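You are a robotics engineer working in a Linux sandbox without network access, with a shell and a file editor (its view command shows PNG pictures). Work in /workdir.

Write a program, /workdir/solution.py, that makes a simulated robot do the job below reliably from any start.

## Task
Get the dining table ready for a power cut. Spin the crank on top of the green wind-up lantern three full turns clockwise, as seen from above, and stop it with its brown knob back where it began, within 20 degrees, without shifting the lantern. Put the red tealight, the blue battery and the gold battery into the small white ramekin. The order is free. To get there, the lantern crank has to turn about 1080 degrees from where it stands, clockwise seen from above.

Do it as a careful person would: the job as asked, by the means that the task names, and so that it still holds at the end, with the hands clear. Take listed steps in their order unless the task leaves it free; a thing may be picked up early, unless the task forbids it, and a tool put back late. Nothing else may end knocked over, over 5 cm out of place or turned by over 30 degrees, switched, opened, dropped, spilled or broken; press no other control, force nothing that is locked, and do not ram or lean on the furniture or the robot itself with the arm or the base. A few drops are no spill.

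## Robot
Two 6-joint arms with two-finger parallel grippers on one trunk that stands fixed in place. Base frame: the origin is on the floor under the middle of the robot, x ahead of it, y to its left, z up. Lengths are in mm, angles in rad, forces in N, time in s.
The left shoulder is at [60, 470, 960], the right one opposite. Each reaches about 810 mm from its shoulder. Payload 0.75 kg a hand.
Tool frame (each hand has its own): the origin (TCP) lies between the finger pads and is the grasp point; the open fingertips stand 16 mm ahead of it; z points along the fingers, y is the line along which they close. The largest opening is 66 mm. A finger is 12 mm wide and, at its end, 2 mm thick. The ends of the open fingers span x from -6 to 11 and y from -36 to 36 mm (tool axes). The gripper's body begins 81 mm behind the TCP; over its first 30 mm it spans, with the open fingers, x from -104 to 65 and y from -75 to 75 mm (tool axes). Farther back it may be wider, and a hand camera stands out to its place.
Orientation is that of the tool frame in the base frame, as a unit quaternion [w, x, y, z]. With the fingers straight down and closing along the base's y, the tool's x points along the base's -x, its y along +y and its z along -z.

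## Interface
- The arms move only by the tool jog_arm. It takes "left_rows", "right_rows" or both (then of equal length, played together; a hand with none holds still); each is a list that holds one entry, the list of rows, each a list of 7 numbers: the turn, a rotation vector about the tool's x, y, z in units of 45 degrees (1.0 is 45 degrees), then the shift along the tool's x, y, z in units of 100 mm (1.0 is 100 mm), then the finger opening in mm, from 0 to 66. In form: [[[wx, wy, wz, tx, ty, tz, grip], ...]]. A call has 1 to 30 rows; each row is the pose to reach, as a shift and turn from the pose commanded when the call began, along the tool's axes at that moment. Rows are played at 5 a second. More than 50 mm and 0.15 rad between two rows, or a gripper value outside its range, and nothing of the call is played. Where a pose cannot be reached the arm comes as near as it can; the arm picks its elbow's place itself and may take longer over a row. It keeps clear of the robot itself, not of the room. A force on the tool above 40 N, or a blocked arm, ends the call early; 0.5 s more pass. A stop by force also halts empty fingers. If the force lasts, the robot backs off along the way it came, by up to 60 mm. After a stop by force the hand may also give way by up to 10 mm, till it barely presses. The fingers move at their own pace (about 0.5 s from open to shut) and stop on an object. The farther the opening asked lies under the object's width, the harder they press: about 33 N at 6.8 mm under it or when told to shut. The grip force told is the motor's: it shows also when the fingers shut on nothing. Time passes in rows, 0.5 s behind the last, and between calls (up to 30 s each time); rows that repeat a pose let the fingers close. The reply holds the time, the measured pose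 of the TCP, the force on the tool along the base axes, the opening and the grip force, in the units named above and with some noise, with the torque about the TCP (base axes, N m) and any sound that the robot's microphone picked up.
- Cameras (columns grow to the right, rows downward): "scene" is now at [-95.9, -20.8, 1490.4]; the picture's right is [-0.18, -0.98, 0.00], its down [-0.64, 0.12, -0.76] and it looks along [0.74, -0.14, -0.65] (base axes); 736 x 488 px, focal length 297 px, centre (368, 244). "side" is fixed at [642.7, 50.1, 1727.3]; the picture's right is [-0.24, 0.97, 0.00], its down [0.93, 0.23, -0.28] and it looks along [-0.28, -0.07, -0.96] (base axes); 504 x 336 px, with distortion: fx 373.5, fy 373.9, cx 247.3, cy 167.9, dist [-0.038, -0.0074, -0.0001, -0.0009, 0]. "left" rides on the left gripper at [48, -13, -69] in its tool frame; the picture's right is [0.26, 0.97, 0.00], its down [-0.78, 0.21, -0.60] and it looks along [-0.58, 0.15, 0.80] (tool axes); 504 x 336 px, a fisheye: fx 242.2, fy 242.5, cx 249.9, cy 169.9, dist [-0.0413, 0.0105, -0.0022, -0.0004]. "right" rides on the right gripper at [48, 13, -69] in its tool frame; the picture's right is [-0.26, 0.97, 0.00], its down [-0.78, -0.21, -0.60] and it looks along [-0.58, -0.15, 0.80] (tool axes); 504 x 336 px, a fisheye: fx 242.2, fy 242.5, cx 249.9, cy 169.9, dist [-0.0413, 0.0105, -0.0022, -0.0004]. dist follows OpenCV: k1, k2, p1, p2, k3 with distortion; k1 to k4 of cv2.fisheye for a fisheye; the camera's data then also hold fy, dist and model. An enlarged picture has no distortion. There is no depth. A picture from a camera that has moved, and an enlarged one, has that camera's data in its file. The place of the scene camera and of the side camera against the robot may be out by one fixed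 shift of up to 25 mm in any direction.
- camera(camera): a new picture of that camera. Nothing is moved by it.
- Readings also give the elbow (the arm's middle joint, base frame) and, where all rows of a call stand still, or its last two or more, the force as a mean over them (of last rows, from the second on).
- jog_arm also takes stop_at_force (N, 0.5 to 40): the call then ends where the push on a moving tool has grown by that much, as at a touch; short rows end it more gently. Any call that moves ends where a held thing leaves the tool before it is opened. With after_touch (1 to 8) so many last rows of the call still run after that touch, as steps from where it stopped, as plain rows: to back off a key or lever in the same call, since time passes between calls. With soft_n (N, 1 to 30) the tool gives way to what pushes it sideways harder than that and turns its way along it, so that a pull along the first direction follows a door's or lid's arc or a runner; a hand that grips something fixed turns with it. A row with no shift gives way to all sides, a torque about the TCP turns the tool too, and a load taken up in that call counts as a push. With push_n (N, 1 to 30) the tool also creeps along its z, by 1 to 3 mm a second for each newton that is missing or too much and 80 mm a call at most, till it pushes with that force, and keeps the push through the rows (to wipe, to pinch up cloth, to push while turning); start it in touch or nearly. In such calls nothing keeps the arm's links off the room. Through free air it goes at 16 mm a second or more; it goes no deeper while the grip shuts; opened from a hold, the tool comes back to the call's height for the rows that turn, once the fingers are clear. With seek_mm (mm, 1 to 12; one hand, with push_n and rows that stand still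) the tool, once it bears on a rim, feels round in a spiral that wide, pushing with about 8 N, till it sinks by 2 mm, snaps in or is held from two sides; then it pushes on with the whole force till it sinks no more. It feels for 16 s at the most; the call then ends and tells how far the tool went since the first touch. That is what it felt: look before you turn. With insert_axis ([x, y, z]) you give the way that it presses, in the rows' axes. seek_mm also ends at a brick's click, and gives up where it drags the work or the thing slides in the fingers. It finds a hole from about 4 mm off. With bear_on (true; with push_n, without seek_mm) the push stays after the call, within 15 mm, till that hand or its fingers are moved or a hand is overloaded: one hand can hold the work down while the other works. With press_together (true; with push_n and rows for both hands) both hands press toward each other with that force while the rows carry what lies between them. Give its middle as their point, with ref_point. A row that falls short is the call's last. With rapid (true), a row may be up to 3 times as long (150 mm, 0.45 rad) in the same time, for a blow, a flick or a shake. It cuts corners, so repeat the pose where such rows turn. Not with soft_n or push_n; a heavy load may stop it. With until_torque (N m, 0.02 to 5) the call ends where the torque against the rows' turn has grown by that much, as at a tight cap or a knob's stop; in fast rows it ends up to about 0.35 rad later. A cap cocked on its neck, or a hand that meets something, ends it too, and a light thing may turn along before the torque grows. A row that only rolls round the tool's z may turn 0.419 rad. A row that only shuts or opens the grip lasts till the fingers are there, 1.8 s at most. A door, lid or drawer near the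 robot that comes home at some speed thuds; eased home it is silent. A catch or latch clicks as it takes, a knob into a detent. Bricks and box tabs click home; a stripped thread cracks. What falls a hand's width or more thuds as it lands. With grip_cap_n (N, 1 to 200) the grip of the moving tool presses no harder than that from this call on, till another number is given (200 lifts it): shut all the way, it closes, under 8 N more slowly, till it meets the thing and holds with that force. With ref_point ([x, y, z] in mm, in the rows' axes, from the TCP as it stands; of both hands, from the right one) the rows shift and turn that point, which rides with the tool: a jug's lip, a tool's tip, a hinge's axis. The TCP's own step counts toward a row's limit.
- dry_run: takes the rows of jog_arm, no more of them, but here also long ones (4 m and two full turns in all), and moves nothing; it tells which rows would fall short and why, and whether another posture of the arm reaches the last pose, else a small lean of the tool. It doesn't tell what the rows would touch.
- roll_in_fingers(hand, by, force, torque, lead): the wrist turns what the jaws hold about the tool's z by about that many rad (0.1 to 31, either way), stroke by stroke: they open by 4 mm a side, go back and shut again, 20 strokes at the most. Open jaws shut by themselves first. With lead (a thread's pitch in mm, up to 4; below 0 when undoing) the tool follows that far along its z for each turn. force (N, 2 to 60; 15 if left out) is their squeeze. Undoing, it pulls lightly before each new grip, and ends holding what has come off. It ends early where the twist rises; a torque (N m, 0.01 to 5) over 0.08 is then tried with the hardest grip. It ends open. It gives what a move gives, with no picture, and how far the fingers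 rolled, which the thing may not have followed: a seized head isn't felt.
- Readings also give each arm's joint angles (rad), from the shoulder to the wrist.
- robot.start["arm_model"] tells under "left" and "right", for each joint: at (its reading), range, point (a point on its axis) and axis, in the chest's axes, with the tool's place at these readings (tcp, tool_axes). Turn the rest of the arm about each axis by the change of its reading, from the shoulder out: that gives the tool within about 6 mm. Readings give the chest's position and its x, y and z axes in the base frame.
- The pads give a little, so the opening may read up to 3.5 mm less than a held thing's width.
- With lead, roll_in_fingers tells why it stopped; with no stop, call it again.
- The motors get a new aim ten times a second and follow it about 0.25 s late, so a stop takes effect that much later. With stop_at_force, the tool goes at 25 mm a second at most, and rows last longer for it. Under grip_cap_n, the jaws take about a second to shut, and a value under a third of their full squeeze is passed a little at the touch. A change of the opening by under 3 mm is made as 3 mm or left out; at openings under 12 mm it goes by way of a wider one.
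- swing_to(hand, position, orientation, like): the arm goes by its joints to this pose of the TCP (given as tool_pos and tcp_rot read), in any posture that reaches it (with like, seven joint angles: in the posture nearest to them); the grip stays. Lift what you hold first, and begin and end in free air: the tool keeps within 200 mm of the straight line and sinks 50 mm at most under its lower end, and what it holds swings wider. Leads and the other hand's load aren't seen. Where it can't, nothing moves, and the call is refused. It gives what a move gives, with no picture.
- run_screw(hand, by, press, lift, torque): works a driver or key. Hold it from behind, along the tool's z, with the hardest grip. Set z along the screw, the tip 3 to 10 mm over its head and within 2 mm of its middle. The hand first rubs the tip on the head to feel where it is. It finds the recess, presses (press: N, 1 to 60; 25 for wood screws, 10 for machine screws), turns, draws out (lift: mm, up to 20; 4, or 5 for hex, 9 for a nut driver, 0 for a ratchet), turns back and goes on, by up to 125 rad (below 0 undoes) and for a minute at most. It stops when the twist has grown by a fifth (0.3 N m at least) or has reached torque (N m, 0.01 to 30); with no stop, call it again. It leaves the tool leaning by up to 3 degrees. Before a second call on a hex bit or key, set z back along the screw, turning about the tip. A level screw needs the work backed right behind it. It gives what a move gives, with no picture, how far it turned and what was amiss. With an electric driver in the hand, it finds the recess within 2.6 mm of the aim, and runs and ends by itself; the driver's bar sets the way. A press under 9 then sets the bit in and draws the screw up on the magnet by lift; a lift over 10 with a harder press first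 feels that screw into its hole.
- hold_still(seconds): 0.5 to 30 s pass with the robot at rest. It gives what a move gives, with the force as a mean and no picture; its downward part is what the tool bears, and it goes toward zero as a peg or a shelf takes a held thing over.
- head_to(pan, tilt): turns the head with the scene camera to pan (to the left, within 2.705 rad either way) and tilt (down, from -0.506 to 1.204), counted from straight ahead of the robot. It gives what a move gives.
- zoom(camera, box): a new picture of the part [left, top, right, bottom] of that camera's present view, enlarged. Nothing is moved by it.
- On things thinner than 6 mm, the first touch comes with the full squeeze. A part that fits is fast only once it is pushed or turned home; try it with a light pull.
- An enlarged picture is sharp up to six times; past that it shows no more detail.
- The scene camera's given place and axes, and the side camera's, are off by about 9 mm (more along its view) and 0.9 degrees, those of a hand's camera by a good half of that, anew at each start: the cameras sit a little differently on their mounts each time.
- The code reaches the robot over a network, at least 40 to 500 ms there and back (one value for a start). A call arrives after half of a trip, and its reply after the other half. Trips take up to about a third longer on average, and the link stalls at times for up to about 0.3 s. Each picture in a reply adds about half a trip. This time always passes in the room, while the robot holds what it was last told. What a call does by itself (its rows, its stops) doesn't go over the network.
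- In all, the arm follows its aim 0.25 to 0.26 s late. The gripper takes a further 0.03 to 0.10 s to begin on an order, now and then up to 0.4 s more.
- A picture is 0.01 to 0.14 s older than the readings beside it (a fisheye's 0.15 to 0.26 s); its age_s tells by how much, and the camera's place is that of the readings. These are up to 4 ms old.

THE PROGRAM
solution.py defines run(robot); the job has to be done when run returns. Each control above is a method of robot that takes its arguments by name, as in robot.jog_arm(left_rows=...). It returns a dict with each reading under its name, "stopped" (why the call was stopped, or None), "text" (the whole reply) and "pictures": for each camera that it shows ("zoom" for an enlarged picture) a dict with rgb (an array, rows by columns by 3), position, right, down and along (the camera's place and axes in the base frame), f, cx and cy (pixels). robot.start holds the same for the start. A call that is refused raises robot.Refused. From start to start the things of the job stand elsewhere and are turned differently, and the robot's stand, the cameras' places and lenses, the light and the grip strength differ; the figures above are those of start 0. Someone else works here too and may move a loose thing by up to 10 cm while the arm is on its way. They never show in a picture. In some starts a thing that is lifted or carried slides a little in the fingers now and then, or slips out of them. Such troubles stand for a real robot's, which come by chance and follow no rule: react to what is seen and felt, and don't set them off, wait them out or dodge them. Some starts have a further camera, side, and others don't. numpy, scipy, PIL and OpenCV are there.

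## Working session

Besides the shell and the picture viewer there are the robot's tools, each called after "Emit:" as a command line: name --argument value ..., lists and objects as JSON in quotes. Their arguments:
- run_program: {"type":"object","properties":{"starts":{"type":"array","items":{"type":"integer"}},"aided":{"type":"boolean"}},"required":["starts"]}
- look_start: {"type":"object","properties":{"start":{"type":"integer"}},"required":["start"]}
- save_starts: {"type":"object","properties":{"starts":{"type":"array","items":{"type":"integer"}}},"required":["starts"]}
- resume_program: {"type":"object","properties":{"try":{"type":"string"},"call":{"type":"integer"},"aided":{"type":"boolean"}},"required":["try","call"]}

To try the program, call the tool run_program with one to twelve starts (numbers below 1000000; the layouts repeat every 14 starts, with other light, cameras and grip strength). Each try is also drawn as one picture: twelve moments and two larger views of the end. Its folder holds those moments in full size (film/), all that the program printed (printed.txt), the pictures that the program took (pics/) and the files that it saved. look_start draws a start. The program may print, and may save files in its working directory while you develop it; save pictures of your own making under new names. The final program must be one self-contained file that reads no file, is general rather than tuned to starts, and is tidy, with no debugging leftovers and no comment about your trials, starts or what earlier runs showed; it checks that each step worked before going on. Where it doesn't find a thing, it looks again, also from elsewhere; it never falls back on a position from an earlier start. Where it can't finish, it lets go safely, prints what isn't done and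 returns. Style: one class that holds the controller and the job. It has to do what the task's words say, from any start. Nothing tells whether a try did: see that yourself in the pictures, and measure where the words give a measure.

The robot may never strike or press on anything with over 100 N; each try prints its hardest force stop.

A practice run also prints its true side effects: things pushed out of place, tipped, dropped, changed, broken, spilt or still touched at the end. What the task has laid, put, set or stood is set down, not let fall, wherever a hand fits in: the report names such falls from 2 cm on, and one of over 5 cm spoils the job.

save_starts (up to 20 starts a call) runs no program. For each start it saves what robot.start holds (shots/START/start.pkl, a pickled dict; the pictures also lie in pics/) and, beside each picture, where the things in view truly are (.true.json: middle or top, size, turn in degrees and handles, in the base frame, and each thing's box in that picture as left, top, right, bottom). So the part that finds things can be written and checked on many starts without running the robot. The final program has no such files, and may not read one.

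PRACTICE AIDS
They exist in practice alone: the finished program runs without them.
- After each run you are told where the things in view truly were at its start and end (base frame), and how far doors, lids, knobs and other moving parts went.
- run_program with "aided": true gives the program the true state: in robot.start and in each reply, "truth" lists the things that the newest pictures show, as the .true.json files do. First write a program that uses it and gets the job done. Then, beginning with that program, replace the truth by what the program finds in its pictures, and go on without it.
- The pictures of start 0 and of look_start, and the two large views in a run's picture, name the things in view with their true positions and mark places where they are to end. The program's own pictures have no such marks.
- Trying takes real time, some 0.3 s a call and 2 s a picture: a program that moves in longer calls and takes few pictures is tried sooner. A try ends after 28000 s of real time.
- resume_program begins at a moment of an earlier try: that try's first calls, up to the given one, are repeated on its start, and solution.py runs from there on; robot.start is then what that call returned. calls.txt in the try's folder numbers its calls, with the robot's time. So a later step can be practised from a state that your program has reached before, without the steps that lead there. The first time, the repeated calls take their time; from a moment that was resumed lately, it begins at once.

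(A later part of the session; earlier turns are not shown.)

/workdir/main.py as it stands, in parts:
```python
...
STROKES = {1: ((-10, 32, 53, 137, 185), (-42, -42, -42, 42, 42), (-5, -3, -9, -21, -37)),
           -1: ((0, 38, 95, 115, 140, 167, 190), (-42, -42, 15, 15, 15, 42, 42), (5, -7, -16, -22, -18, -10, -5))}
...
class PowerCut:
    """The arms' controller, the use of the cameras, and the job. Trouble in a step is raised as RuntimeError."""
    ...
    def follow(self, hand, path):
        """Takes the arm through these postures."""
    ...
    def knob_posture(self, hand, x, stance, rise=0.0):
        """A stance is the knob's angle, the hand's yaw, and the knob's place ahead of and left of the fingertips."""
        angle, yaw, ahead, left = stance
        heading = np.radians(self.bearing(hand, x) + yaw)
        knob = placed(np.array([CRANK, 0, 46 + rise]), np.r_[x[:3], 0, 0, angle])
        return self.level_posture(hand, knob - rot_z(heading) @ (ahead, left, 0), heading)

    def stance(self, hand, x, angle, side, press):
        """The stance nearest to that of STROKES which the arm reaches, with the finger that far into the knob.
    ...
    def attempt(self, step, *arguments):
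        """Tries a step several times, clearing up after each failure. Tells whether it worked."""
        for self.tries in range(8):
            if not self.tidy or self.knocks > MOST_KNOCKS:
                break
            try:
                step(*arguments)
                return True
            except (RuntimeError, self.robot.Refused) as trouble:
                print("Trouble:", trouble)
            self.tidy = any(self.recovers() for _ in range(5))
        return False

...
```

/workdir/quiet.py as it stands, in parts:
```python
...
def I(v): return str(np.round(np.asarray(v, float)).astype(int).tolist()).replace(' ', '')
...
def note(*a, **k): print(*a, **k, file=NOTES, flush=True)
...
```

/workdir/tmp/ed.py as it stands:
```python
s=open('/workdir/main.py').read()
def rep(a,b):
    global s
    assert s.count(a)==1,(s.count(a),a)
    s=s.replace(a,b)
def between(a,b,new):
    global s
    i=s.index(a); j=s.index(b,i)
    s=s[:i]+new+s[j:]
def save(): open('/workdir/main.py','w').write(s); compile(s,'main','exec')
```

View /workdir/runs/057_start910013/film.png

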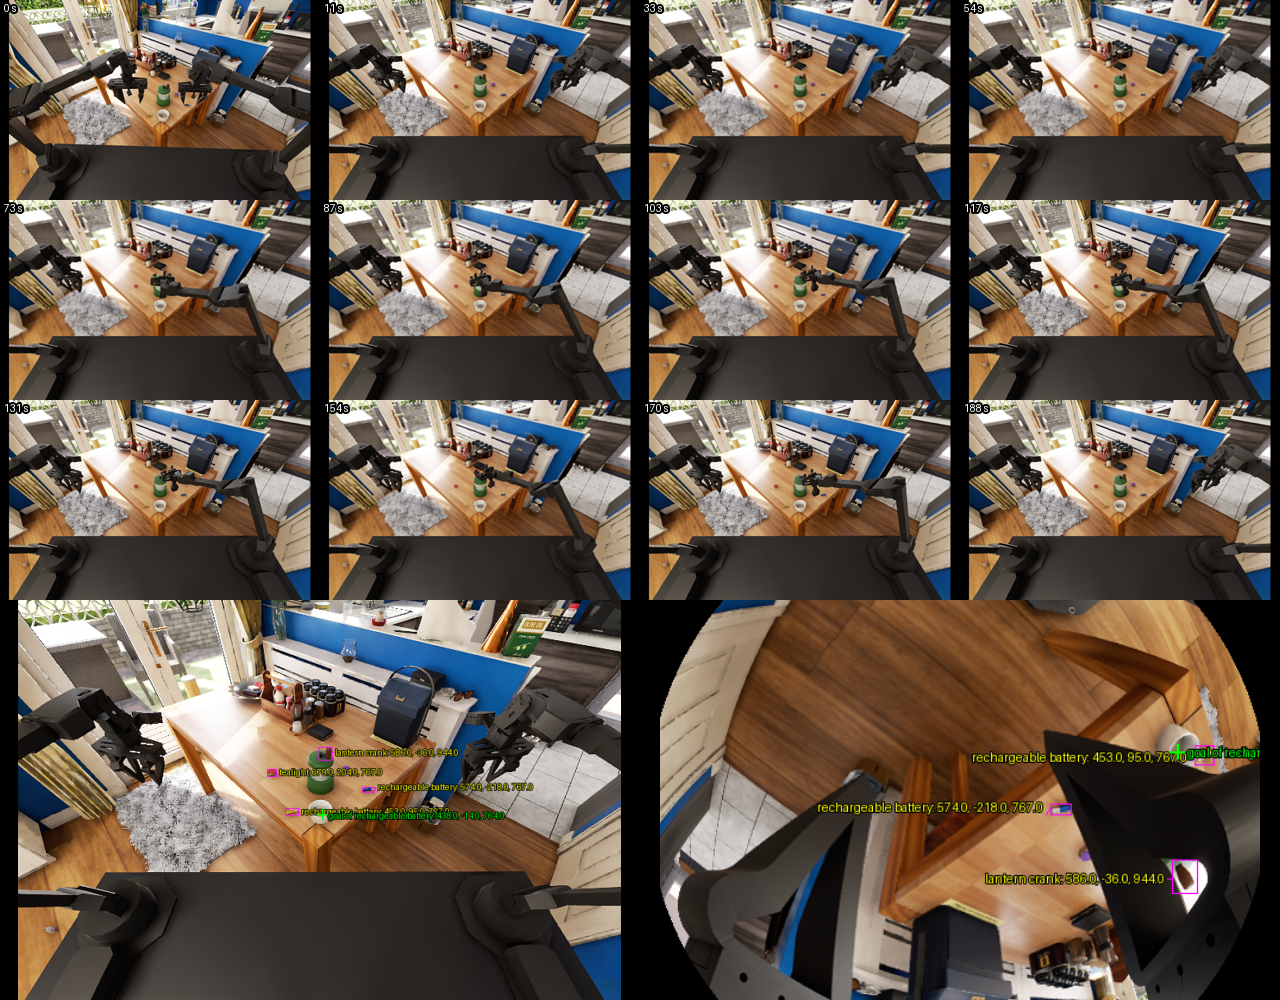

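```bash
cd /workdir/tmp; python - <<'E'
from ed import *
rep('''        """Tries a step several times, clearing up after each failure. Tells whether it worked."""
''','''        """Tries a step several times, clearing up after each failure of whatever kind. Tells whether it worked."""
''')
rep('''            except (RuntimeError, self.robot.Refused) as trouble:
                print("Trouble:", trouble)''','''            except Exception as trouble:
                print("Trouble:", trouble)''')
rep('''        except (RuntimeError, self.robot.Refused) as trouble:
            print("Trouble while''','''        except Exception as trouble:
            print("Trouble while''')
save()
E
cd ..; awk 'length>120' main.py; cp main.py tmp/main_v8.py; cp main.py solution.py; python -m pyflakes solution.py 2>&1 | head; grep -n "open(\|pickle\|truth" solution.py; python -c "print([(n, n%14) for n in [200000+3011*k for k in range(14)]])"
```

```text
python3.13: No module named pyflakes
[(200000, 10), (203011, 11), (206022, 12), (209033, 13), (212044, 0), (215055, 1), (218066, 2), (221077, 3), (224088, 4), (227099, 5), (230110, 6), (233121, 7), (236132, 8), (239143, 9)]
```

Emit:
run_program --starts '[200000,203011,206022,209033,212044,215055,218066,221077,224088,227099,230110,233121]'

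```text
start 200000: the program ran to its end; ended at 349 s after 208 calls; force stops 0; side effects: none; picture: runs/058_start200000/film.png
truly, at the start (base frame, mm): lantern crank middle [586.0, -107.0, 944.0], turned to 0.0 degrees (shut 0.0, open 360.0); tealight middle [609.0, 131.0, 767.0], turned 51.0 degrees; ramekin top [438.0, -85.0, 764.0], turned -135.0 degrees; rechargeable battery middle [552.0, -204.0, 767.0], turned 35.0 degrees; rechargeable battery middle [457.0, 27.0, 767.0], turned 115.0 degrees; ramekin middle [438.0, -85.0, 783.0], turned -135.0 degrees; wind-up lantern middle [608.0, -85.0, 835.0], turned -135.0 degrees
truly, at the end (base frame, mm): lantern crank middle [583.0, -110.0, 944.0], turned to 1075.2 degrees (shut 0.0, open 360.0); tealight middle [439.0, -91.0, 785.0], turned 41.0 degrees; ramekin top [438.0, -85.0, 764.0], turned -135.0 degrees; rechargeable battery middle [445.0, -92.0, 771.0], turned 68.0 degrees; rechargeable battery middle [432.0, -87.0, 771.0], turned 68.0 degrees
truly, parts that move: lantern crank turns from 0 (shut) to 360 (open) degrees: 0 at the start, 0 to 1075.2 on the way, 1075.2 at the end; lunch bag flap turns from 0 (shut) to 140 (open) degrees: -0 at the start, -0 to -0 on the way, -0 at the end; salt mill top turns from 0 (shut) to 360 (open) degrees: 0 at the start, 0 to 0 on the way, 0 at the end; wallet flap turns from 0 (shut) to 175 (open) degrees: -0 at the start, -0 to -0 on the way, -0 at the end
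Done.

start 203011: the program ran to its end; ended at 369 s after 203 calls; force stops 0; side effects: none; picture: runs/058_start203011/film.png
truly, at the start (base frame, mm): lantern crank middle [586.0, -36.0, 944.0], turned to 0.0 degrees (shut 0.0, open 360.0); tealight middle [537.0, 152.0, 767.0], turned 61.0 degrees; ramekin top [438.0, -14.0, 764.0], turned -135.0 degrees; rechargeable battery middle [540.0, -172.0, 767.0], turned 108.0 degrees; rechargeable battery middle [554.0, 87.0, 767.0], turned -161.0 degrees; ramekin middle [438.0, -14.0, 783.0], turned -135.0 degrees; wind-up lantern middle [608.0, -14.0, 835.0], turned -135.0 degrees
truly, at the end (base frame, mm): lantern crank middle [589.0, -39.0, 944.0], turned to 1072.8 degrees (shut 0.0, open 360.0); tealight middle [438.0, -15.0, 785.0], turned 31.0 degrees; ramekin top [438.0, -15.0, 764.0], turned -135.0 degrees; rechargeable battery middle [444.0, -9.0, 771.0], turned 138.0 degrees; rechargeable battery middle [429.0, -29.0, 771.0], turned 147.0 degrees
truly, parts that move: lantern crank turns from 0 (shut) to 360 (open) degrees: 0 at the start, 0 to 1072.8 on the way, 1072.8 at the end; wallet flap turns from 0 (shut) to 175 (open) degrees: -0 at the start, -0 to -0 on the way, -0 at the end; salt mill top turns from 0 (shut) to 360 (open) degrees: 0 at the start, 0 to 0 on the way, 0 at the end
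Done.

start 206022: the program ran to its end; ended at 411 s after 202 calls; force stops 0; side effects: none; picture: runs/058_start206022/film.png
truly, at the start (base frame, mm): lantern crank middle [586.0, -107.0, 944.0], turned to 0.0 degrees (shut 0.0, open 360.0); tealight middle [549.0, 120.0, 767.0], turned 123.0 degrees; ramekin top [438.0, -85.0, 764.0], turned -135.0 degrees; rechargeable battery middle [619.0, -195.0, 767.0], turned 44.0 degrees; rechargeable battery middle [515.0, -11.0, 767.0], turned -44.0 degrees; ramekin middle [438.0, -85.0, 783.0], turned -135.0 degrees
truly, at the end (base frame, mm): lantern crank middle [586.0, -108.0, 944.0], turned to 1078.0 degrees (shut 0.0, open 360.0); tealight middle [442.0, -87.0, 785.0], turned 96.0 degrees; ramekin top [438.0, -85.0, 764.0], turned -135.0 degrees; rechargeable battery middle [430.0, -83.0, 771.0], turned 88.0 degrees; rechargeable battery middle [451.0, -86.0, 771.0], turned -91.0 degrees
truly, parts that move: lantern crank turns from 0 (shut) to 360 (open) degrees: 0 at the start, 0 to 1078 on the way, 1078 at the end; lunch bag flap turns from 0 (shut) to 140 (open) degrees: -0 at the start, -0 to -0 on the way, -0 at the end; wallet flap turns from 0 (shut) to 175 (open) degrees: -0 at the start, -0 to -0 on the way, -0 at the end; salt mill top turns from 0 (shut) to 360 (open) degrees: 0 at the start, 0 to 0 on the way, 0 at the end
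Done.

start 209033: the program ran to its end; ended at 356 s after 201 calls; force stops 0; side effects: none; picture: runs/058_start209033/film.png
truly, at the start (base frame, mm): lantern crank middle [586.0, -36.0, 944.0], turned to 0.0 degrees (shut 0.0, open 360.0); tealight middle [679.0, 204.0, 767.0], turned -90.0 degrees; ramekin top [438.0, -14.0, 764.0], turned -135.0 degrees; rechargeable battery middle [574.0, -218.0, 767.0], turned -80.0 degrees; rechargeable battery middle [453.0, 95.0, 767.0], turned -69.0 degrees; ramekin middle [438.0, -14.0, 783.0], turned -135.0 degrees; wind-up lantern middle [608.0, -14.0, 835.0], turned -135.0 degrees
truly, at the end (base frame, mm): lantern crank middle [588.0, -41.0, 944.0], turned to 1073.7 degrees (shut 0.0, open 360.0); tealight middle [437.0, -11.0, 785.0], turned -142.0 degrees; ramekin top [438.0, -13.0, 764.0], turned -135.0 degrees; rechargeable battery middle [429.0, -5.0, 771.0], turned -124.0 degrees; rechargeable battery middle [447.0, -18.0, 771.0], turned -116.0 degrees
truly, parts that move: lantern crank turns from 0 (shut) to 360 (open) degrees: 0 at the start, 0 to 1073.7 on the way, 1073.7 at the end; salt mill top turns from 0 (shut) to 360 (open) degrees: 0 at the start, 0 to 0 on the way, 0 at the end; wallet flap turns from 0 (shut) to 175 (open) degrees: -0 at the start, -0 to -0 on the way, -0 at the end
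Done.

start 212044: the program ran to its end; ended at 402 s after 223 calls; force stops 0; side effects: none; picture: runs/058_start212044/film.png
truly, at the start (base frame, mm): lantern crank middle [586.0, -107.0, 944.0], turned to 0.0 degrees (shut 0.0, open 360.0); tealight middle [647.0, 199.0, 767.0], turned 102.0 degrees; ramekin top [438.0, -85.0, 764.0], turned -135.0 degrees; rechargeable battery middle [531.0, -230.0, 767.0], turned 134.0 degrees; rechargeable battery middle [555.0, 153.0, 767.0], turned 115.0 degrees; ramekin middle [438.0, -85.0, 783.0], turned -135.0 degrees; wind-up lantern middle [608.0, -85.0, 835.0], turned -135.0 degrees
truly, at the end (base frame, mm): lantern crank middle [585.0, -106.0, 944.0], turned to 1081.3 degrees (shut 0.0, open 360.0); tealight middle [440.0, -82.0, 785.0], turned 66.0 degrees; ramekin top [438.0, -85.0, 764.0], turned -135.0 degrees; rechargeable battery middle [433.0, -83.0, 771.0], turned 89.0 degrees; rechargeable battery middle [454.0, -84.0, 771.0], turned 85.0 degrees
truly, parts that move: lantern crank turns from 0 (shut) to 360 (open) degrees: 0 at the start, 0 to 1081.3 on the way, 1081.3 at the end; lunch bag flap turns from 0 (shut) to 140 (open) degrees: -0 at the start, -0 to -0 on the way, -0 at the end; salt mill top turns from 0 (shut) to 360 (open) degrees: 0 at the start, 0 to 0 on the way, 0 at the end; wallet flap turns from 0 (shut) to 175 (open) degrees: -0 at the start, -0 to -0 on the way, -0 at the end
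Trouble: the red tealight isn't where it was
Done.

start 215055: the program ran to its end; ended at 347 s after 201 calls; force stops 0; side effects: none; picture: runs/058_start215055/film.png
truly, at the start (base frame, mm): lantern crank middle [586.0, -36.0, 944.0], turned to 0.0 degrees (shut 0.0, open 360.0); tealight middle [648.0, 117.0, 767.0], turned 156.0 degrees; ramekin top [438.0, -14.0, 764.0], turned -135.0 degrees; rechargeable battery middle [534.0, -118.0, 767.0], turned -74.0 degrees; rechargeable battery middle [424.0, 67.0, 767.0], turned 54.0 degrees; ramekin middle [438.0, -14.0, 783.0], turned -135.0 degrees; wind-up lantern middle [608.0, -14.0, 835.0], turned -135.0 degrees
truly, at the end (base frame, mm): lantern crank middle [588.0, -38.0, 944.0], turned to 1074.0 degrees (shut 0.0, open 360.0); tealight middle [441.0, -17.0, 785.0], turned 122.0 degrees; ramekin top [438.0, -14.0, 764.0], turned -135.0 degrees; rechargeable battery middle [427.0, -13.0, 771.0], turned -105.0 degrees; rechargeable battery middle [449.0, -18.0, 771.0], turned 75.0 degrees
truly, parts that move: lantern crank turns from 0 (shut) to 360 (open) degrees: 0 at the start, 0 to 1074 on the way, 1074 at the end; salt mill top turns from 0 (shut) to 360 (open) degrees: 0 at the start, 0 to 0 on the way, 0 at the end; wallet flap turns from 0 (shut) to 175 (open) degrees: -0 at the start, -0 to -0 on the way, -0 at the end
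Done.

start 218066: the program ran to its end; ended at 423 s after 223 calls; force stops 0; side effects: none; picture: runs/058_start218066/film.png
truly, at the start (base frame, mm): lantern crank middle [586.0, -36.0, 944.0], turned to 0.0 degrees (shut 0.0, open 360.0); tealight middle [650.0, 275.0, 767.0], turned 149.0 degrees; ramekin top [438.0, -14.0, 764.0], turned -135.0 degrees; rechargeable battery middle [617.0, -240.0, 767.0], turned 154.0 degrees; rechargeable battery middle [545.0, 81.0, 767.0], turned -158.0 degrees; ramekin middle [438.0, -14.0, 783.0], turned -135.0 degrees; wind-up lantern middle [608.0, -14.0, 835.0], turned -135.0 degrees
truly, at the end (base frame, mm): lantern crank middle [589.0, -39.0, 944.0], turned to 1072.8 degrees (shut 0.0, open 360.0); tealight middle [438.0, -19.0, 785.0], turned 120.0 degrees; ramekin top [438.0, -14.0, 764.0], turned -135.0 degrees; rechargeable battery middle [443.0, -2.0, 771.0], turned 167.0 degrees; rechargeable battery middle [435.0, -30.0, 771.0], turned 167.0 degrees
truly, parts that move: lantern crank turns from 0 (shut) to 360 (open) degrees: 0 at the start, 0 to 1072.8 on the way, 1072.8 at the end; salt mill top turns from 0 (shut) to 360 (open) degrees: 0 at the start, 0 to 0 on the way, 0 at the end; wallet flap turns from 0 (shut) to 175 (open) degrees: -0 at the start, -0 to -0 on the way, -0 at the end; lunch bag flap turns from 0 (shut) to 140 (open) degrees: -0 at the start, -0 to -0 on the way, -0 at the end
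Trouble: the gold battery isn't where it was
Done.

start 221077: the program ran to its end; ended at 334 s after 212 calls; force stops 0; side effects: none; picture: runs/058_start221077/film.png
truly, at the start (base frame, mm): lantern crank middle [551.0, -71.0, 944.0], turned to 0.0 degrees (shut 0.0, open 360.0); tealight middle [533.0, 188.0, 767.0], turned -39.0 degrees; ramekin top [403.0, -49.0, 764.0], turned -135.0 degrees; rechargeable battery middle [482.0, -207.0, 767.0], turned 14.0 degrees; rechargeable battery middle [433.0, 61.0, 767.0], turned 142.0 degrees; ramekin middle [403.0, -49.0, 783.0], turned -135.0 degrees; wind-up lantern middle [573.0, -49.0, 835.0], turned -135.0 degrees
truly, at the end (base frame, mm): lantern crank middle [550.0, -71.0, 944.0], turned to 1082.3 degrees (shut 0.0, open 360.0); tealight middle [402.0, -45.0, 785.0], turned -69.0 degrees; ramekin top [402.0, -48.0, 764.0], turned -134.0 degrees; rechargeable battery middle [388.0, -44.0, 771.0], turned 65.0 degrees; rechargeable battery middle [414.0, -49.0, 771.0], turned 71.0 degrees
truly, parts that move: lantern crank turns from 0 (shut) to 360 (open) degrees: 0 at the start, 0 to 1082.3 on the way, 1082.3 at the end; salt mill top turns from 0 (shut) to 360 (open) degrees: 0 at the start, 0 to 0 on the way, 0 at the end; lunch bag flap turns from 0 (shut) to 140 (open) degrees: -0 at the start, -0 to -0 on the way, -0 at the end; wallet flap turns from 0 (shut) to 175 (open) degrees: -0 at the start, -0 to -0 on the way, -0 at the end
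Done.

start 224088: the program ran to its end; ended at 345 s after 213 calls; force stops 0; side effects: none; picture: runs/058_start224088/film.png
truly, at the start (base frame, mm): lantern crank middle [622.0, -1.0, 944.0], turned to 0.0 degrees (shut 0.0, open 360.0); tealight middle [552.0, 134.0, 767.0], turned 58.0 degrees; ramekin top [474.0, 21.0, 764.0], turned -135.0 degrees; rechargeable battery middle [538.0, -98.0, 767.0], turned -96.0 degrees; rechargeable battery middle [595.0, 263.0, 767.0], turned 80.0 degrees; ramekin middle [474.0, 21.0, 783.0], turned -135.0 degrees
truly, at the end (base frame, mm): lantern crank middle [622.0, -2.0, 944.0], turned to 1075.4 degrees (shut 0.0, open 360.0); tealight middle [472.0, 16.0, 785.0], turned 48.0 degrees; ramekin top [473.0, 22.0, 764.0], turned -134.0 degrees; rechargeable battery middle [485.0, 21.0, 771.0], turned -88.0 degrees; rechargeable battery middle [464.0, 21.0, 771.0], turned 91.0 degrees
truly, parts that move: lantern crank turns from 0 (shut) to 360 (open) degrees: 0 at the start, 0 to 1075.4 on the way, 1075.4 at the end; wallet flap turns from 0 (shut) to 175 (open) degrees: -0 at the start, -0 to -0 on the way, -0 at the end; salt mill top turns from 0 (shut) to 360 (open) degrees: 0 at the start, 0 to 0 on the way, 0 at the end
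Trouble: the red tealight isn't where it was
Done.

start 227099: the program ran to its end; ended at 355 s after 216 calls; force stops 0; side effects: none; picture: runs/058_start227099/film.png
truly, at the start (base frame, mm): lantern crank middle [551.0, -1.0, 944.0], turned to 0.0 degrees (shut 0.0, open 360.0); tealight middle [489.0, 113.0, 767.0], turned 176.0 degrees; ramekin top [403.0, 21.0, 764.0], turned -135.0 degrees; rechargeable battery middle [540.0, -199.0, 767.0], turned -82.0 degrees; rechargeable battery middle [502.0, 195.0, 767.0], turned -94.0 degrees; ramekin middle [403.0, 21.0, 783.0], turned -135.0 degrees; wind-up lantern middle [573.0, 21.0, 835.0], turned -135.0 degrees
truly, at the end (base frame, mm): lantern crank middle [551.0, -2.0, 944.0], turned to 1075.6 degrees (shut 0.0, open 360.0); tealight middle [395.0, 19.0, 785.0], turned 135.0 degrees; ramekin top [402.0, 21.0, 764.0], turned -134.0 degrees; rechargeable battery middle [411.0, 23.0, 771.0], turned -69.0 degrees; rechargeable battery middle [389.0, 16.0, 771.0], turned -59.0 degrees
truly, parts that move: lantern crank turns from 0 (shut) to 360 (open) degrees: 0 at the start, 0 to 1075.6 on the way, 1075.6 at the end; salt mill top turns from 0 (shut) to 360 (open) degrees: 0 at the start, 0 to 0 on the way, 0 at the end; lunch bag flap turns from 0 (shut) to 140 (open) degrees: -0 at the start, -0 to -0 on the way, -0 at the end; lunch bag strap turns from 0 (shut) to 90 (open) degrees: -8 at the start, -8 to -8 on the way, -8 at the end; wallet flap turns from 0 (shut) to 175 (open) degrees: -0 at the start, -0 to -0 on the way, -0 at the end
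Trouble: the blue battery isn't where it was
Done.

start 230110: the program ran to its end; ended at 343 s after 204 calls; force stops 0; side effects: none; picture: runs/058_start230110/film.png
truly, at the start (base frame, mm): lantern crank middle [551.0, -71.0, 944.0], turned to 0.0 degrees (shut 0.0, open 360.0); tealight middle [597.0, 109.0, 767.0], turned 118.0 degrees; ramekin top [403.0, -49.0, 764.0], turned -135.0 degrees; rechargeable battery middle [552.0, -160.0, 767.0], turned 153.0 degrees; rechargeable battery middle [535.0, 190.0, 767.0], turned -132.0 degrees; ramekin middle [403.0, -49.0, 783.0], turned -135.0 degrees; wind-up lantern middle [573.0, -49.0, 835.0], turned -135.0 degrees
truly, at the end (base frame, mm): lantern crank middle [550.0, -71.0, 944.0], turned to 1080.1 degrees (shut 0.0, open 360.0); tealight middle [400.0, -51.0, 785.0], turned 80.0 degrees; ramekin top [403.0, -49.0, 764.0], turned -135.0 degrees; rechargeable battery middle [401.0, -42.0, 771.0], turned -147.0 degrees; rechargeable battery middle [406.0, -60.0, 771.0], turned -159.0 degrees
truly, parts that move: lantern crank turns from 0 (shut) to 360 (open) degrees: 0 at the start, 0 to 1080.1 on the way, 1080.1 at the end; wallet flap turns from 0 (shut) to 175 (open) degrees: -0 at the start, -0 to -0 on the way, -0 at the end; salt mill top turns from 0 (shut) to 360 (open) degrees: 0 at the start, 0 to 0 on the way, 0 at the end
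Done.

start 233121: the program ran to its end; ended at 392 s after 239 calls; force stops 0; side effects: none; picture: runs/058_start233121/film.png
truly, at the start (base frame, mm): lantern crank middle [551.0, -1.0, 944.0], turned to 0.0 degrees (shut 0.0, open 360.0); tealight middle [581.0, 153.0, 767.0], turned -126.0 degrees; ramekin top [403.0, 21.0, 764.0], turned -135.0 degrees; rechargeable battery middle [465.0, -129.0, 767.0], turned 102.0 degrees; rechargeable battery middle [444.0, 83.0, 767.0], turned -29.0 degrees; ramekin middle [403.0, 21.0, 783.0], turned -135.0 degrees; wind-up lantern middle [573.0, 21.0, 835.0], turned -135.0 degrees
truly, at the end (base frame, mm): lantern crank middle [552.0, -2.0, 944.0], turned to 1076.7 degrees (shut 0.0, open 360.0); tealight middle [400.0, 24.0, 785.0], turned -162.0 degrees; ramekin top [402.0, 21.0, 764.0], turned -136.0 degrees; rechargeable battery middle [411.0, 24.0, 771.0], turned 106.0 degrees; rechargeable battery middle [389.0, 20.0, 771.0], turned -75.0 degrees
truly, parts that move: lantern crank turns from 0 (shut) to 360 (open) degrees: 0 at the start, 0 to 1076.7 on the way, 1076.7 at the end; salt mill top turns from 0 (shut) to 360 (open) degrees: 0 at the start, 0 to 0 on the way, 0 at the end; wallet flap turns from 0 (shut) to 175 (open) degrees: -0 at the start, -0 to -0 on the way, -0 at the end
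Trouble: the left arm stopped: stopped in row 10 (left hand): the held thing left the tool; the commanded pose is now the measured one
Done.
```

```bash
cd /workdir; cat > fulllog.py <<'E'

class Dev2(Dev):
    def truth(self):
        r = self.robot.camera(camera='scene')['truth']; T = {t['name']: t for t in (r['things'] if isinstance(r, dict) else r)}
        c = T.get('lantern crank'); return None if c is None else np.array([*c['pivot'][:2], T.get('wind-up lantern', {}).get('yaw', np.nan)])
    def stroke(self, hand, x, side, rest, end):
        if not hasattr(self, 'p0'): self.p0 = self.truth(); note('p0', self.p0, 'x', I(x[:3]), 'off', I(np.degrees(self.offset[hand])), end=' ')
        r = PowerCut.stroke(self, hand, x, side, rest, end); t = self.truth()
        note('+-'[side < 0] + ('?' if t is None or self.p0 is None else I(np.nan_to_num(t - self.p0))), end=' '); return r
def run(robot):
    Dev2(robot).run()
E
cat main.py quiet.py fulllog.py > solution.py
```

```text
(no output)
```

Emit:
run_program --starts '[200000,209033]' --aided true

```text
start 200000: the program ran to its end; ended at 343 s after 211 calls; force stops 0; side effects: none; picture: runs/059_start200000/film.png
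truly, at the start (base frame, mm): lantern crank middle [586.0, -107.0, 944.0], turned to 0.0 degrees (shut 0.0, open 360.0); tealight middle [609.0, 131.0, 767.0], turned 51.0 degrees; ramekin top [438.0, -85.0, 764.0], turned -135.0 degrees; rechargeable battery middle [552.0, -204.0, 767.0], turned 35.0 degrees; rechargeable battery middle [457.0, 27.0, 767.0], turned 115.0 degrees; ramekin middle [438.0, -85.0, 783.0], turned -135.0 degrees; wind-up lantern middle [608.0, -85.0, 835.0], turned -135.0 degrees
truly, at the end (base frame, mm): lantern crank middle [584.0, -110.0, 944.0], turned to 1076.6 degrees (shut 0.0, open 360.0); tealight middle [433.0, -87.0, 785.0], turned 32.0 degrees; ramekin top [438.0, -85.0, 764.0], turned -135.0 degrees; rechargeable battery middle [423.0, -77.0, 771.0], turned 61.0 degrees; rechargeable battery middle [443.0, -91.0, 771.0], turned 61.0 degrees
truly, parts that move: lantern crank turns from 0 (shut) to 360 (open) degrees: 0 at the start, 0 to 1076.6 on the way, 1076.6 at the end; lunch bag flap turns from 0 (shut) to 140 (open) degrees: -0 at the start, -0 to -0 on the way, -0 at the end; salt mill top turns from 0 (shut) to 360 (open) degrees: 0 at the start, 0 to 0 on the way, 0 at the end; wallet flap turns from 0 (shut) to 175 (open) degrees: -0 at the start, -0 to -0 on the way, -0 at the end
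Done.

start 209033: the program ran to its end; ended at 420 s after 245 calls; force stops 0; side effects: none; picture: runs/059_start209033/film.png
truly, at the start (base frame, mm): lantern crank middle [586.0, -36.0, 944.0], turned to 0.0 degrees (shut 0.0, open 360.0); tealight middle [679.0, 204.0, 767.0], turned -90.0 degrees; ramekin top [438.0, -14.0, 764.0], turned -135.0 degrees; rechargeable battery middle [574.0, -218.0, 767.0], turned -80.0 degrees; rechargeable battery middle [453.0, 95.0, 767.0], turned -69.0 degrees; ramekin middle [438.0, -14.0, 783.0], turned -135.0 degrees; wind-up lantern middle [608.0, -14.0, 835.0], turned -135.0 degrees
truly, at the end (base frame, mm): lantern crank middle [588.0, -39.0, 944.0], turned to 1074.9 degrees (shut 0.0, open 360.0); tealight middle [440.0, -18.0, 785.0], turned -118.0 degrees; ramekin top [438.0, -14.0, 764.0], turned -135.0 degrees; rechargeable battery middle [434.0, -9.0, 771.0], turned -131.0 degrees; rechargeable battery middle [450.0, -22.0, 771.0], turned -123.0 degrees
truly, parts that move: lantern crank turns from 0 (shut) to 360 (open) degrees: 0 at the start, 0 to 1074.9 on the way, 1074.9 at the end; salt mill top turns from 0 (shut) to 360 (open) degrees: 0 at the start, 0 to 0 on the way, 0 at the end; wallet flap turns from 0 (shut) to 175 (open) degrees: -0 at the start, -0 to -0 on the way, -0 at the end
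Trouble: the left arm stopped: stopped in row 1 (left hand): the held thing left the tool; the commanded pose is now the measured one
Done.
```

```bash
cd /workdir; cp main.py solution.py; cat runs/059_*/notes.txt
```

```text
table [761,759,763] [1,1] [4,-2] [1,1]
blue r n2 [10,-4] td-2 F[-18,-10,10] w13 rel [-9,7,8] [0,-14] in [-13,7,0,414]
gold r n2 [-5,-12] td-1 F[-2,-2,-7] w13 rel [5,-4,3] [-5,-7] in [-15,8,0,781] [4,-6,0,420]
red  l n2 [-30,0] td0 F[2,-1,7] w36 rel [-4,-1,31] [-30,-7] in [-15,8,0,781] [4,-6,0,420] [-13,9,30,55]
p0 [ 608.  -85. -135.] x [616,-91,906] off [0,0,0,-2,-1,1] +[0,0,0] -[0,-1,-1] +[0,-1,-1] -[0,-2,-2] +[0,-2,-2] -[0,-2,-3] +[-1,-3,-4] (1082)
table [761,759,763] [-3,3] [-4,2] [1,0]
gold l n2 [-10,0] td-2 F[1,-1,11] w0 rel [13,113,32] [-9,0] in
gold l n2 [-10,0] td-1 F[8,-4,6] w13 rel [10,-6,7] [-14,14] in [9,-9,0,-125]
blue r n2 [0,-4] td-1 F[13,6,10] w13 rel [-6,5,4] [-5,7] in [11,-9,0,-123] [-5,5,0,229]
red  l n2 [-30,0] td0 F[29,-15,-8] w36 rel [4,-4,20] [-20,0] in [11,-9,0,-123] [-5,4,0,587] [-1,-2,20,49]
p0 [ 608.  -14. -135.] x [614,-14,904] off [0,0,0,0,-2,-1] +[0,0,0] -[0,-1,-1] +[0,-1,-1] -[0,-1,-1] +[0,-1,-1] -[0,-1,-2] +[0,-1,-2] (1078)
```

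```bash
cd /workdir; cat > windvar2.py <<'E'

A, B = (0, 38, 95), (-42, -42, 15)
VARIANTS = [dict(),
    dict(table=(A + (137, 150, 190), B + (42, 42, 42), (5, -7, -16, -19, -19, -5))),
    dict(table=(A + (137, 155, 190), B + (42, 42, 42), (5, -7, -16, -20, -24, -10))),
    dict(top=8, low=-3),
    dict(table=(A + (115, 145, 165, 190), B + (25, 50, 50, 50), (5, -7, -16, -18, -20, -20, -8))),
    dict(table=(A + (115, 140, 167, 190), B + (15, 15, 42, 42), (5, -7, -16, -20, -24, -20, -8))),
    dict(split=1)]
TURNS, ROUNDS = 7, 4
BASE = dict(STROKES)
class Dev2(Dev):
    n = 0
    def truth(self):
        r = self.robot.camera(camera='scene')['truth']; T = {t['name']: t for t in (r['things'] if isinstance(r, dict) else r)}
        c = T.get('lantern crank'); return np.full(3, np.nan) if c is None else np.array([*c['pivot'][:2], T.get('wind-up lantern', {}).get('yaw', np.nan)])
    def stroke(self, hand, x, side, rest, end):
        full = side == SIDE and x[5] - end > 120
        k = (self.n + self.n // len(VARIANTS)) % len(VARIANTS); V = VARIANTS[k] if full else {}
        STROKES[side] = V.get('table', BASE[side])
        def between(a, b, rise):
            n = int(np.abs((b - a) / (6, 4, 6, 9)).max()) + 1
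            return [self.knob_posture(hand, x, s, rise) for s in np.linspace(a, b, n + 1)[1:]]
        top, low = V.get('top', 5), V.get('low', -2)
        angles = np.linspace(x[5] + 2, end, int(abs(x[5] + 2 - end) / V.get('step', 6)) + 2)
        pushes = np.array([self.stance(hand, x, angle, side, 4) for angle in angles])
        behind, off = self.stance(hand, x, x[5] + 8, side, -8), self.stance(hand, x, end, side, -14)
        after = np.array([end, -12, -6, 0])
        path = [self.knob_posture(hand, x, s, rise) for s, rise in zip(pushes, np.linspace(top, low, len(pushes)))]
        approach = between(rest, behind, top); approach += approach[-1:] * 2
        tail = between(pushes[-1], off, low) + between(off, after, low)
        a = self.truth(); out = []
        if 'split' in V:
            for part in (approach + path[:8], path[8:17], path[17:23], path[23:], tail):
                self.follow(hand, part); b = self.truth(); out.append(b - a); a = b
        else: self.follow(hand, approach + path + tail); out.append(self.truth() - a)
        self.res.setdefault(k if full else 'other', []).append(np.array(out)); self.n += full
        return after
    def run(self):
        global WINDING
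        WINDING = 360.0 * TURNS; self.res = {}
        if self.attempt(self.prepare):
            for _ in range(ROUNDS): self.knob = None; self.attempt(self.wind)
        for k, v in sorted(self.res.items(), key=str): note(k, 'n', len(v), 'sum', I(np.nansum(v, 0)), 'max', I(np.nanmax(np.abs(v), (0, 1))))
SIDE = -1
def run(robot):
    Dev2(robot).run()
E
cat main.py quiet.py windvar2.py > solution.py
```

```text
(no output)
```

Emit:
run_program --starts '[200000,209033]' --aided true

```text
start 200000: the program ran to its end; ended at 1072 s after 507 calls; force stops 0; side effects: none; picture: runs/060_start200000/film.png
truly, at the start (base frame, mm): lantern crank middle [586.0, -107.0, 944.0], turned to 0.0 degrees (shut 0.0, open 360.0); tealight middle [609.0, 131.0, 767.0], turned 51.0 degrees; ramekin top [438.0, -85.0, 764.0], turned -135.0 degrees; rechargeable battery middle [552.0, -204.0, 767.0], turned 35.0 degrees; rechargeable battery middle [457.0, 27.0, 767.0], turned 115.0 degrees; ramekin middle [438.0, -85.0, 783.0], turned -135.0 degrees; wind-up lantern middle [608.0, -85.0, 835.0], turned -135.0 degrees
truly, at the end (base frame, mm): lantern crank middle [590.0, -123.0, 944.0], turned to 10049.7 degrees (shut 0.0, open 360.0); tealight middle [609.0, 131.0, 767.0], turned 51.0 degrees; ramekin top [438.0, -85.0, 764.0], turned -135.0 degrees; rechargeable battery middle [552.0, -204.0, 767.0], turned 35.0 degrees; rechargeable battery middle [457.0, 27.0, 767.0], turned 115.0 degrees
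truly, parts that move: lantern crank turns from 0 (shut) to 360 (open) degrees: 0 at the start, 0 to 10049.7 on the way, 10049.7 at the end; lunch bag flap turns from 0 (shut) to 140 (open) degrees: -0 at the start, -0 to -0 on the way, -0 at the end; wallet flap turns from 0 (shut) to 175 (open) degrees: -0 at the start, -0 to -0 on the way, -0 at the end; salt mill top turns from 0 (shut) to 360 (open) degrees: 0 at the start, 0 to 0 on the way, 0 at the end

start 209033: the program ran to its end; ended at 1146 s after 508 calls; force stops 0; side effects: none; picture: runs/060_start209033/film.png
truly, at the start (base frame, mm): lantern crank middle [586.0, -36.0, 944.0], turned to 0.0 degrees (shut 0.0, open 360.0); tealight middle [679.0, 204.0, 767.0], turned -90.0 degrees; ramekin top [438.0, -14.0, 764.0], turned -135.0 degrees; rechargeable battery middle [574.0, -218.0, 767.0], turned -80.0 degrees; rechargeable battery middle [453.0, 95.0, 767.0], turned -69.0 degrees; ramekin middle [438.0, -14.0, 783.0], turned -135.0 degrees; wind-up lantern middle [608.0, -14.0, 835.0], turned -135.0 degrees
truly, at the end (base frame, mm): lantern crank middle [593.0, -61.0, 944.0], turned to 10043.2 degrees (shut 0.0, open 360.0); tealight middle [679.0, 204.0, 767.0], turned -90.0 degrees; ramekin top [438.0, -14.0, 764.0], turned -135.0 degrees; rechargeable battery middle [574.0, -218.0, 767.0], turned -80.0 degrees; rechargeable battery middle [453.0, 95.0, 767.0], turned -69.0 degrees
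truly, parts that move: lantern crank turns from 0 (shut) to 360 (open) degrees: 0 at the start, 0 to 10043.2 on the way, 10043.2 at the end; wallet flap turns from 0 (shut) to 175 (open) degrees: -0 at the start, -0 to -0 on the way, -0 at the end; salt mill top turns from 0 (shut) to 360 (open) degrees: 0 at the start, 0 to 0 on the way, 0 at the end
```

```bash
cd /workdir; cp main.py solution.py; cat runs/060_*/notes.txt
```

```text
table [761,759,764] [1,1] [4,-2] [1,0]
(1077)
(1077)
(1077)
(1077)
other n 32 sum [[-2,-1,-6]] max [1,1,1]
0 n 4 sum [[0,-1,-1]] max [0,1,1]
1 n 4 sum [[0,-4,-4]] max [0,2,2]
2 n 4 sum [[0,-1,0]] max [0,1,0]
3 n 4 sum [[0,-1,0]] max [0,1,0]
4 n 4 sum [[0,-1,-1]] max [0,1,1]
5 n 4 sum [[0,-1,0]] max [0,1,0]
6 n 4 sum [[1,0,0],[0,-1,-1],[0,0,-1],[-2,0,-1],[0,0,0]] max [1,1,1]
table [761,758,763] [-2,4] [-4,2] [1,0]
(1079)
(1078)
(1078)
(1077)
other n 32 sum [[-2,0,-6]] max [1,0,1]
0 n 4 sum [[0,-2,-1]] max [0,1,1]
1 n 4 sum [[0,-7,-6]] max [1,3,2]
2 n 4 sum [[1,-5,-3]] max [1,3,1]
3 n 4 sum [[0,-1,-2]] max [0,1,1]
4 n 4 sum [[0,-3,-1]] max [0,1,1]
5 n 4 sum [[1,-2,-3]] max [1,1,1]
6 n 4 sum [[0,0,0],[0,-1,0],[1,0,-1],[0,0,0],[0,0,0]] max [1,1,1]
```

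```bash
cd /workdir; cp main.py solution.py; cmp solution.py runs/058_start200000/solution.py && echo same
```

```text
same
```

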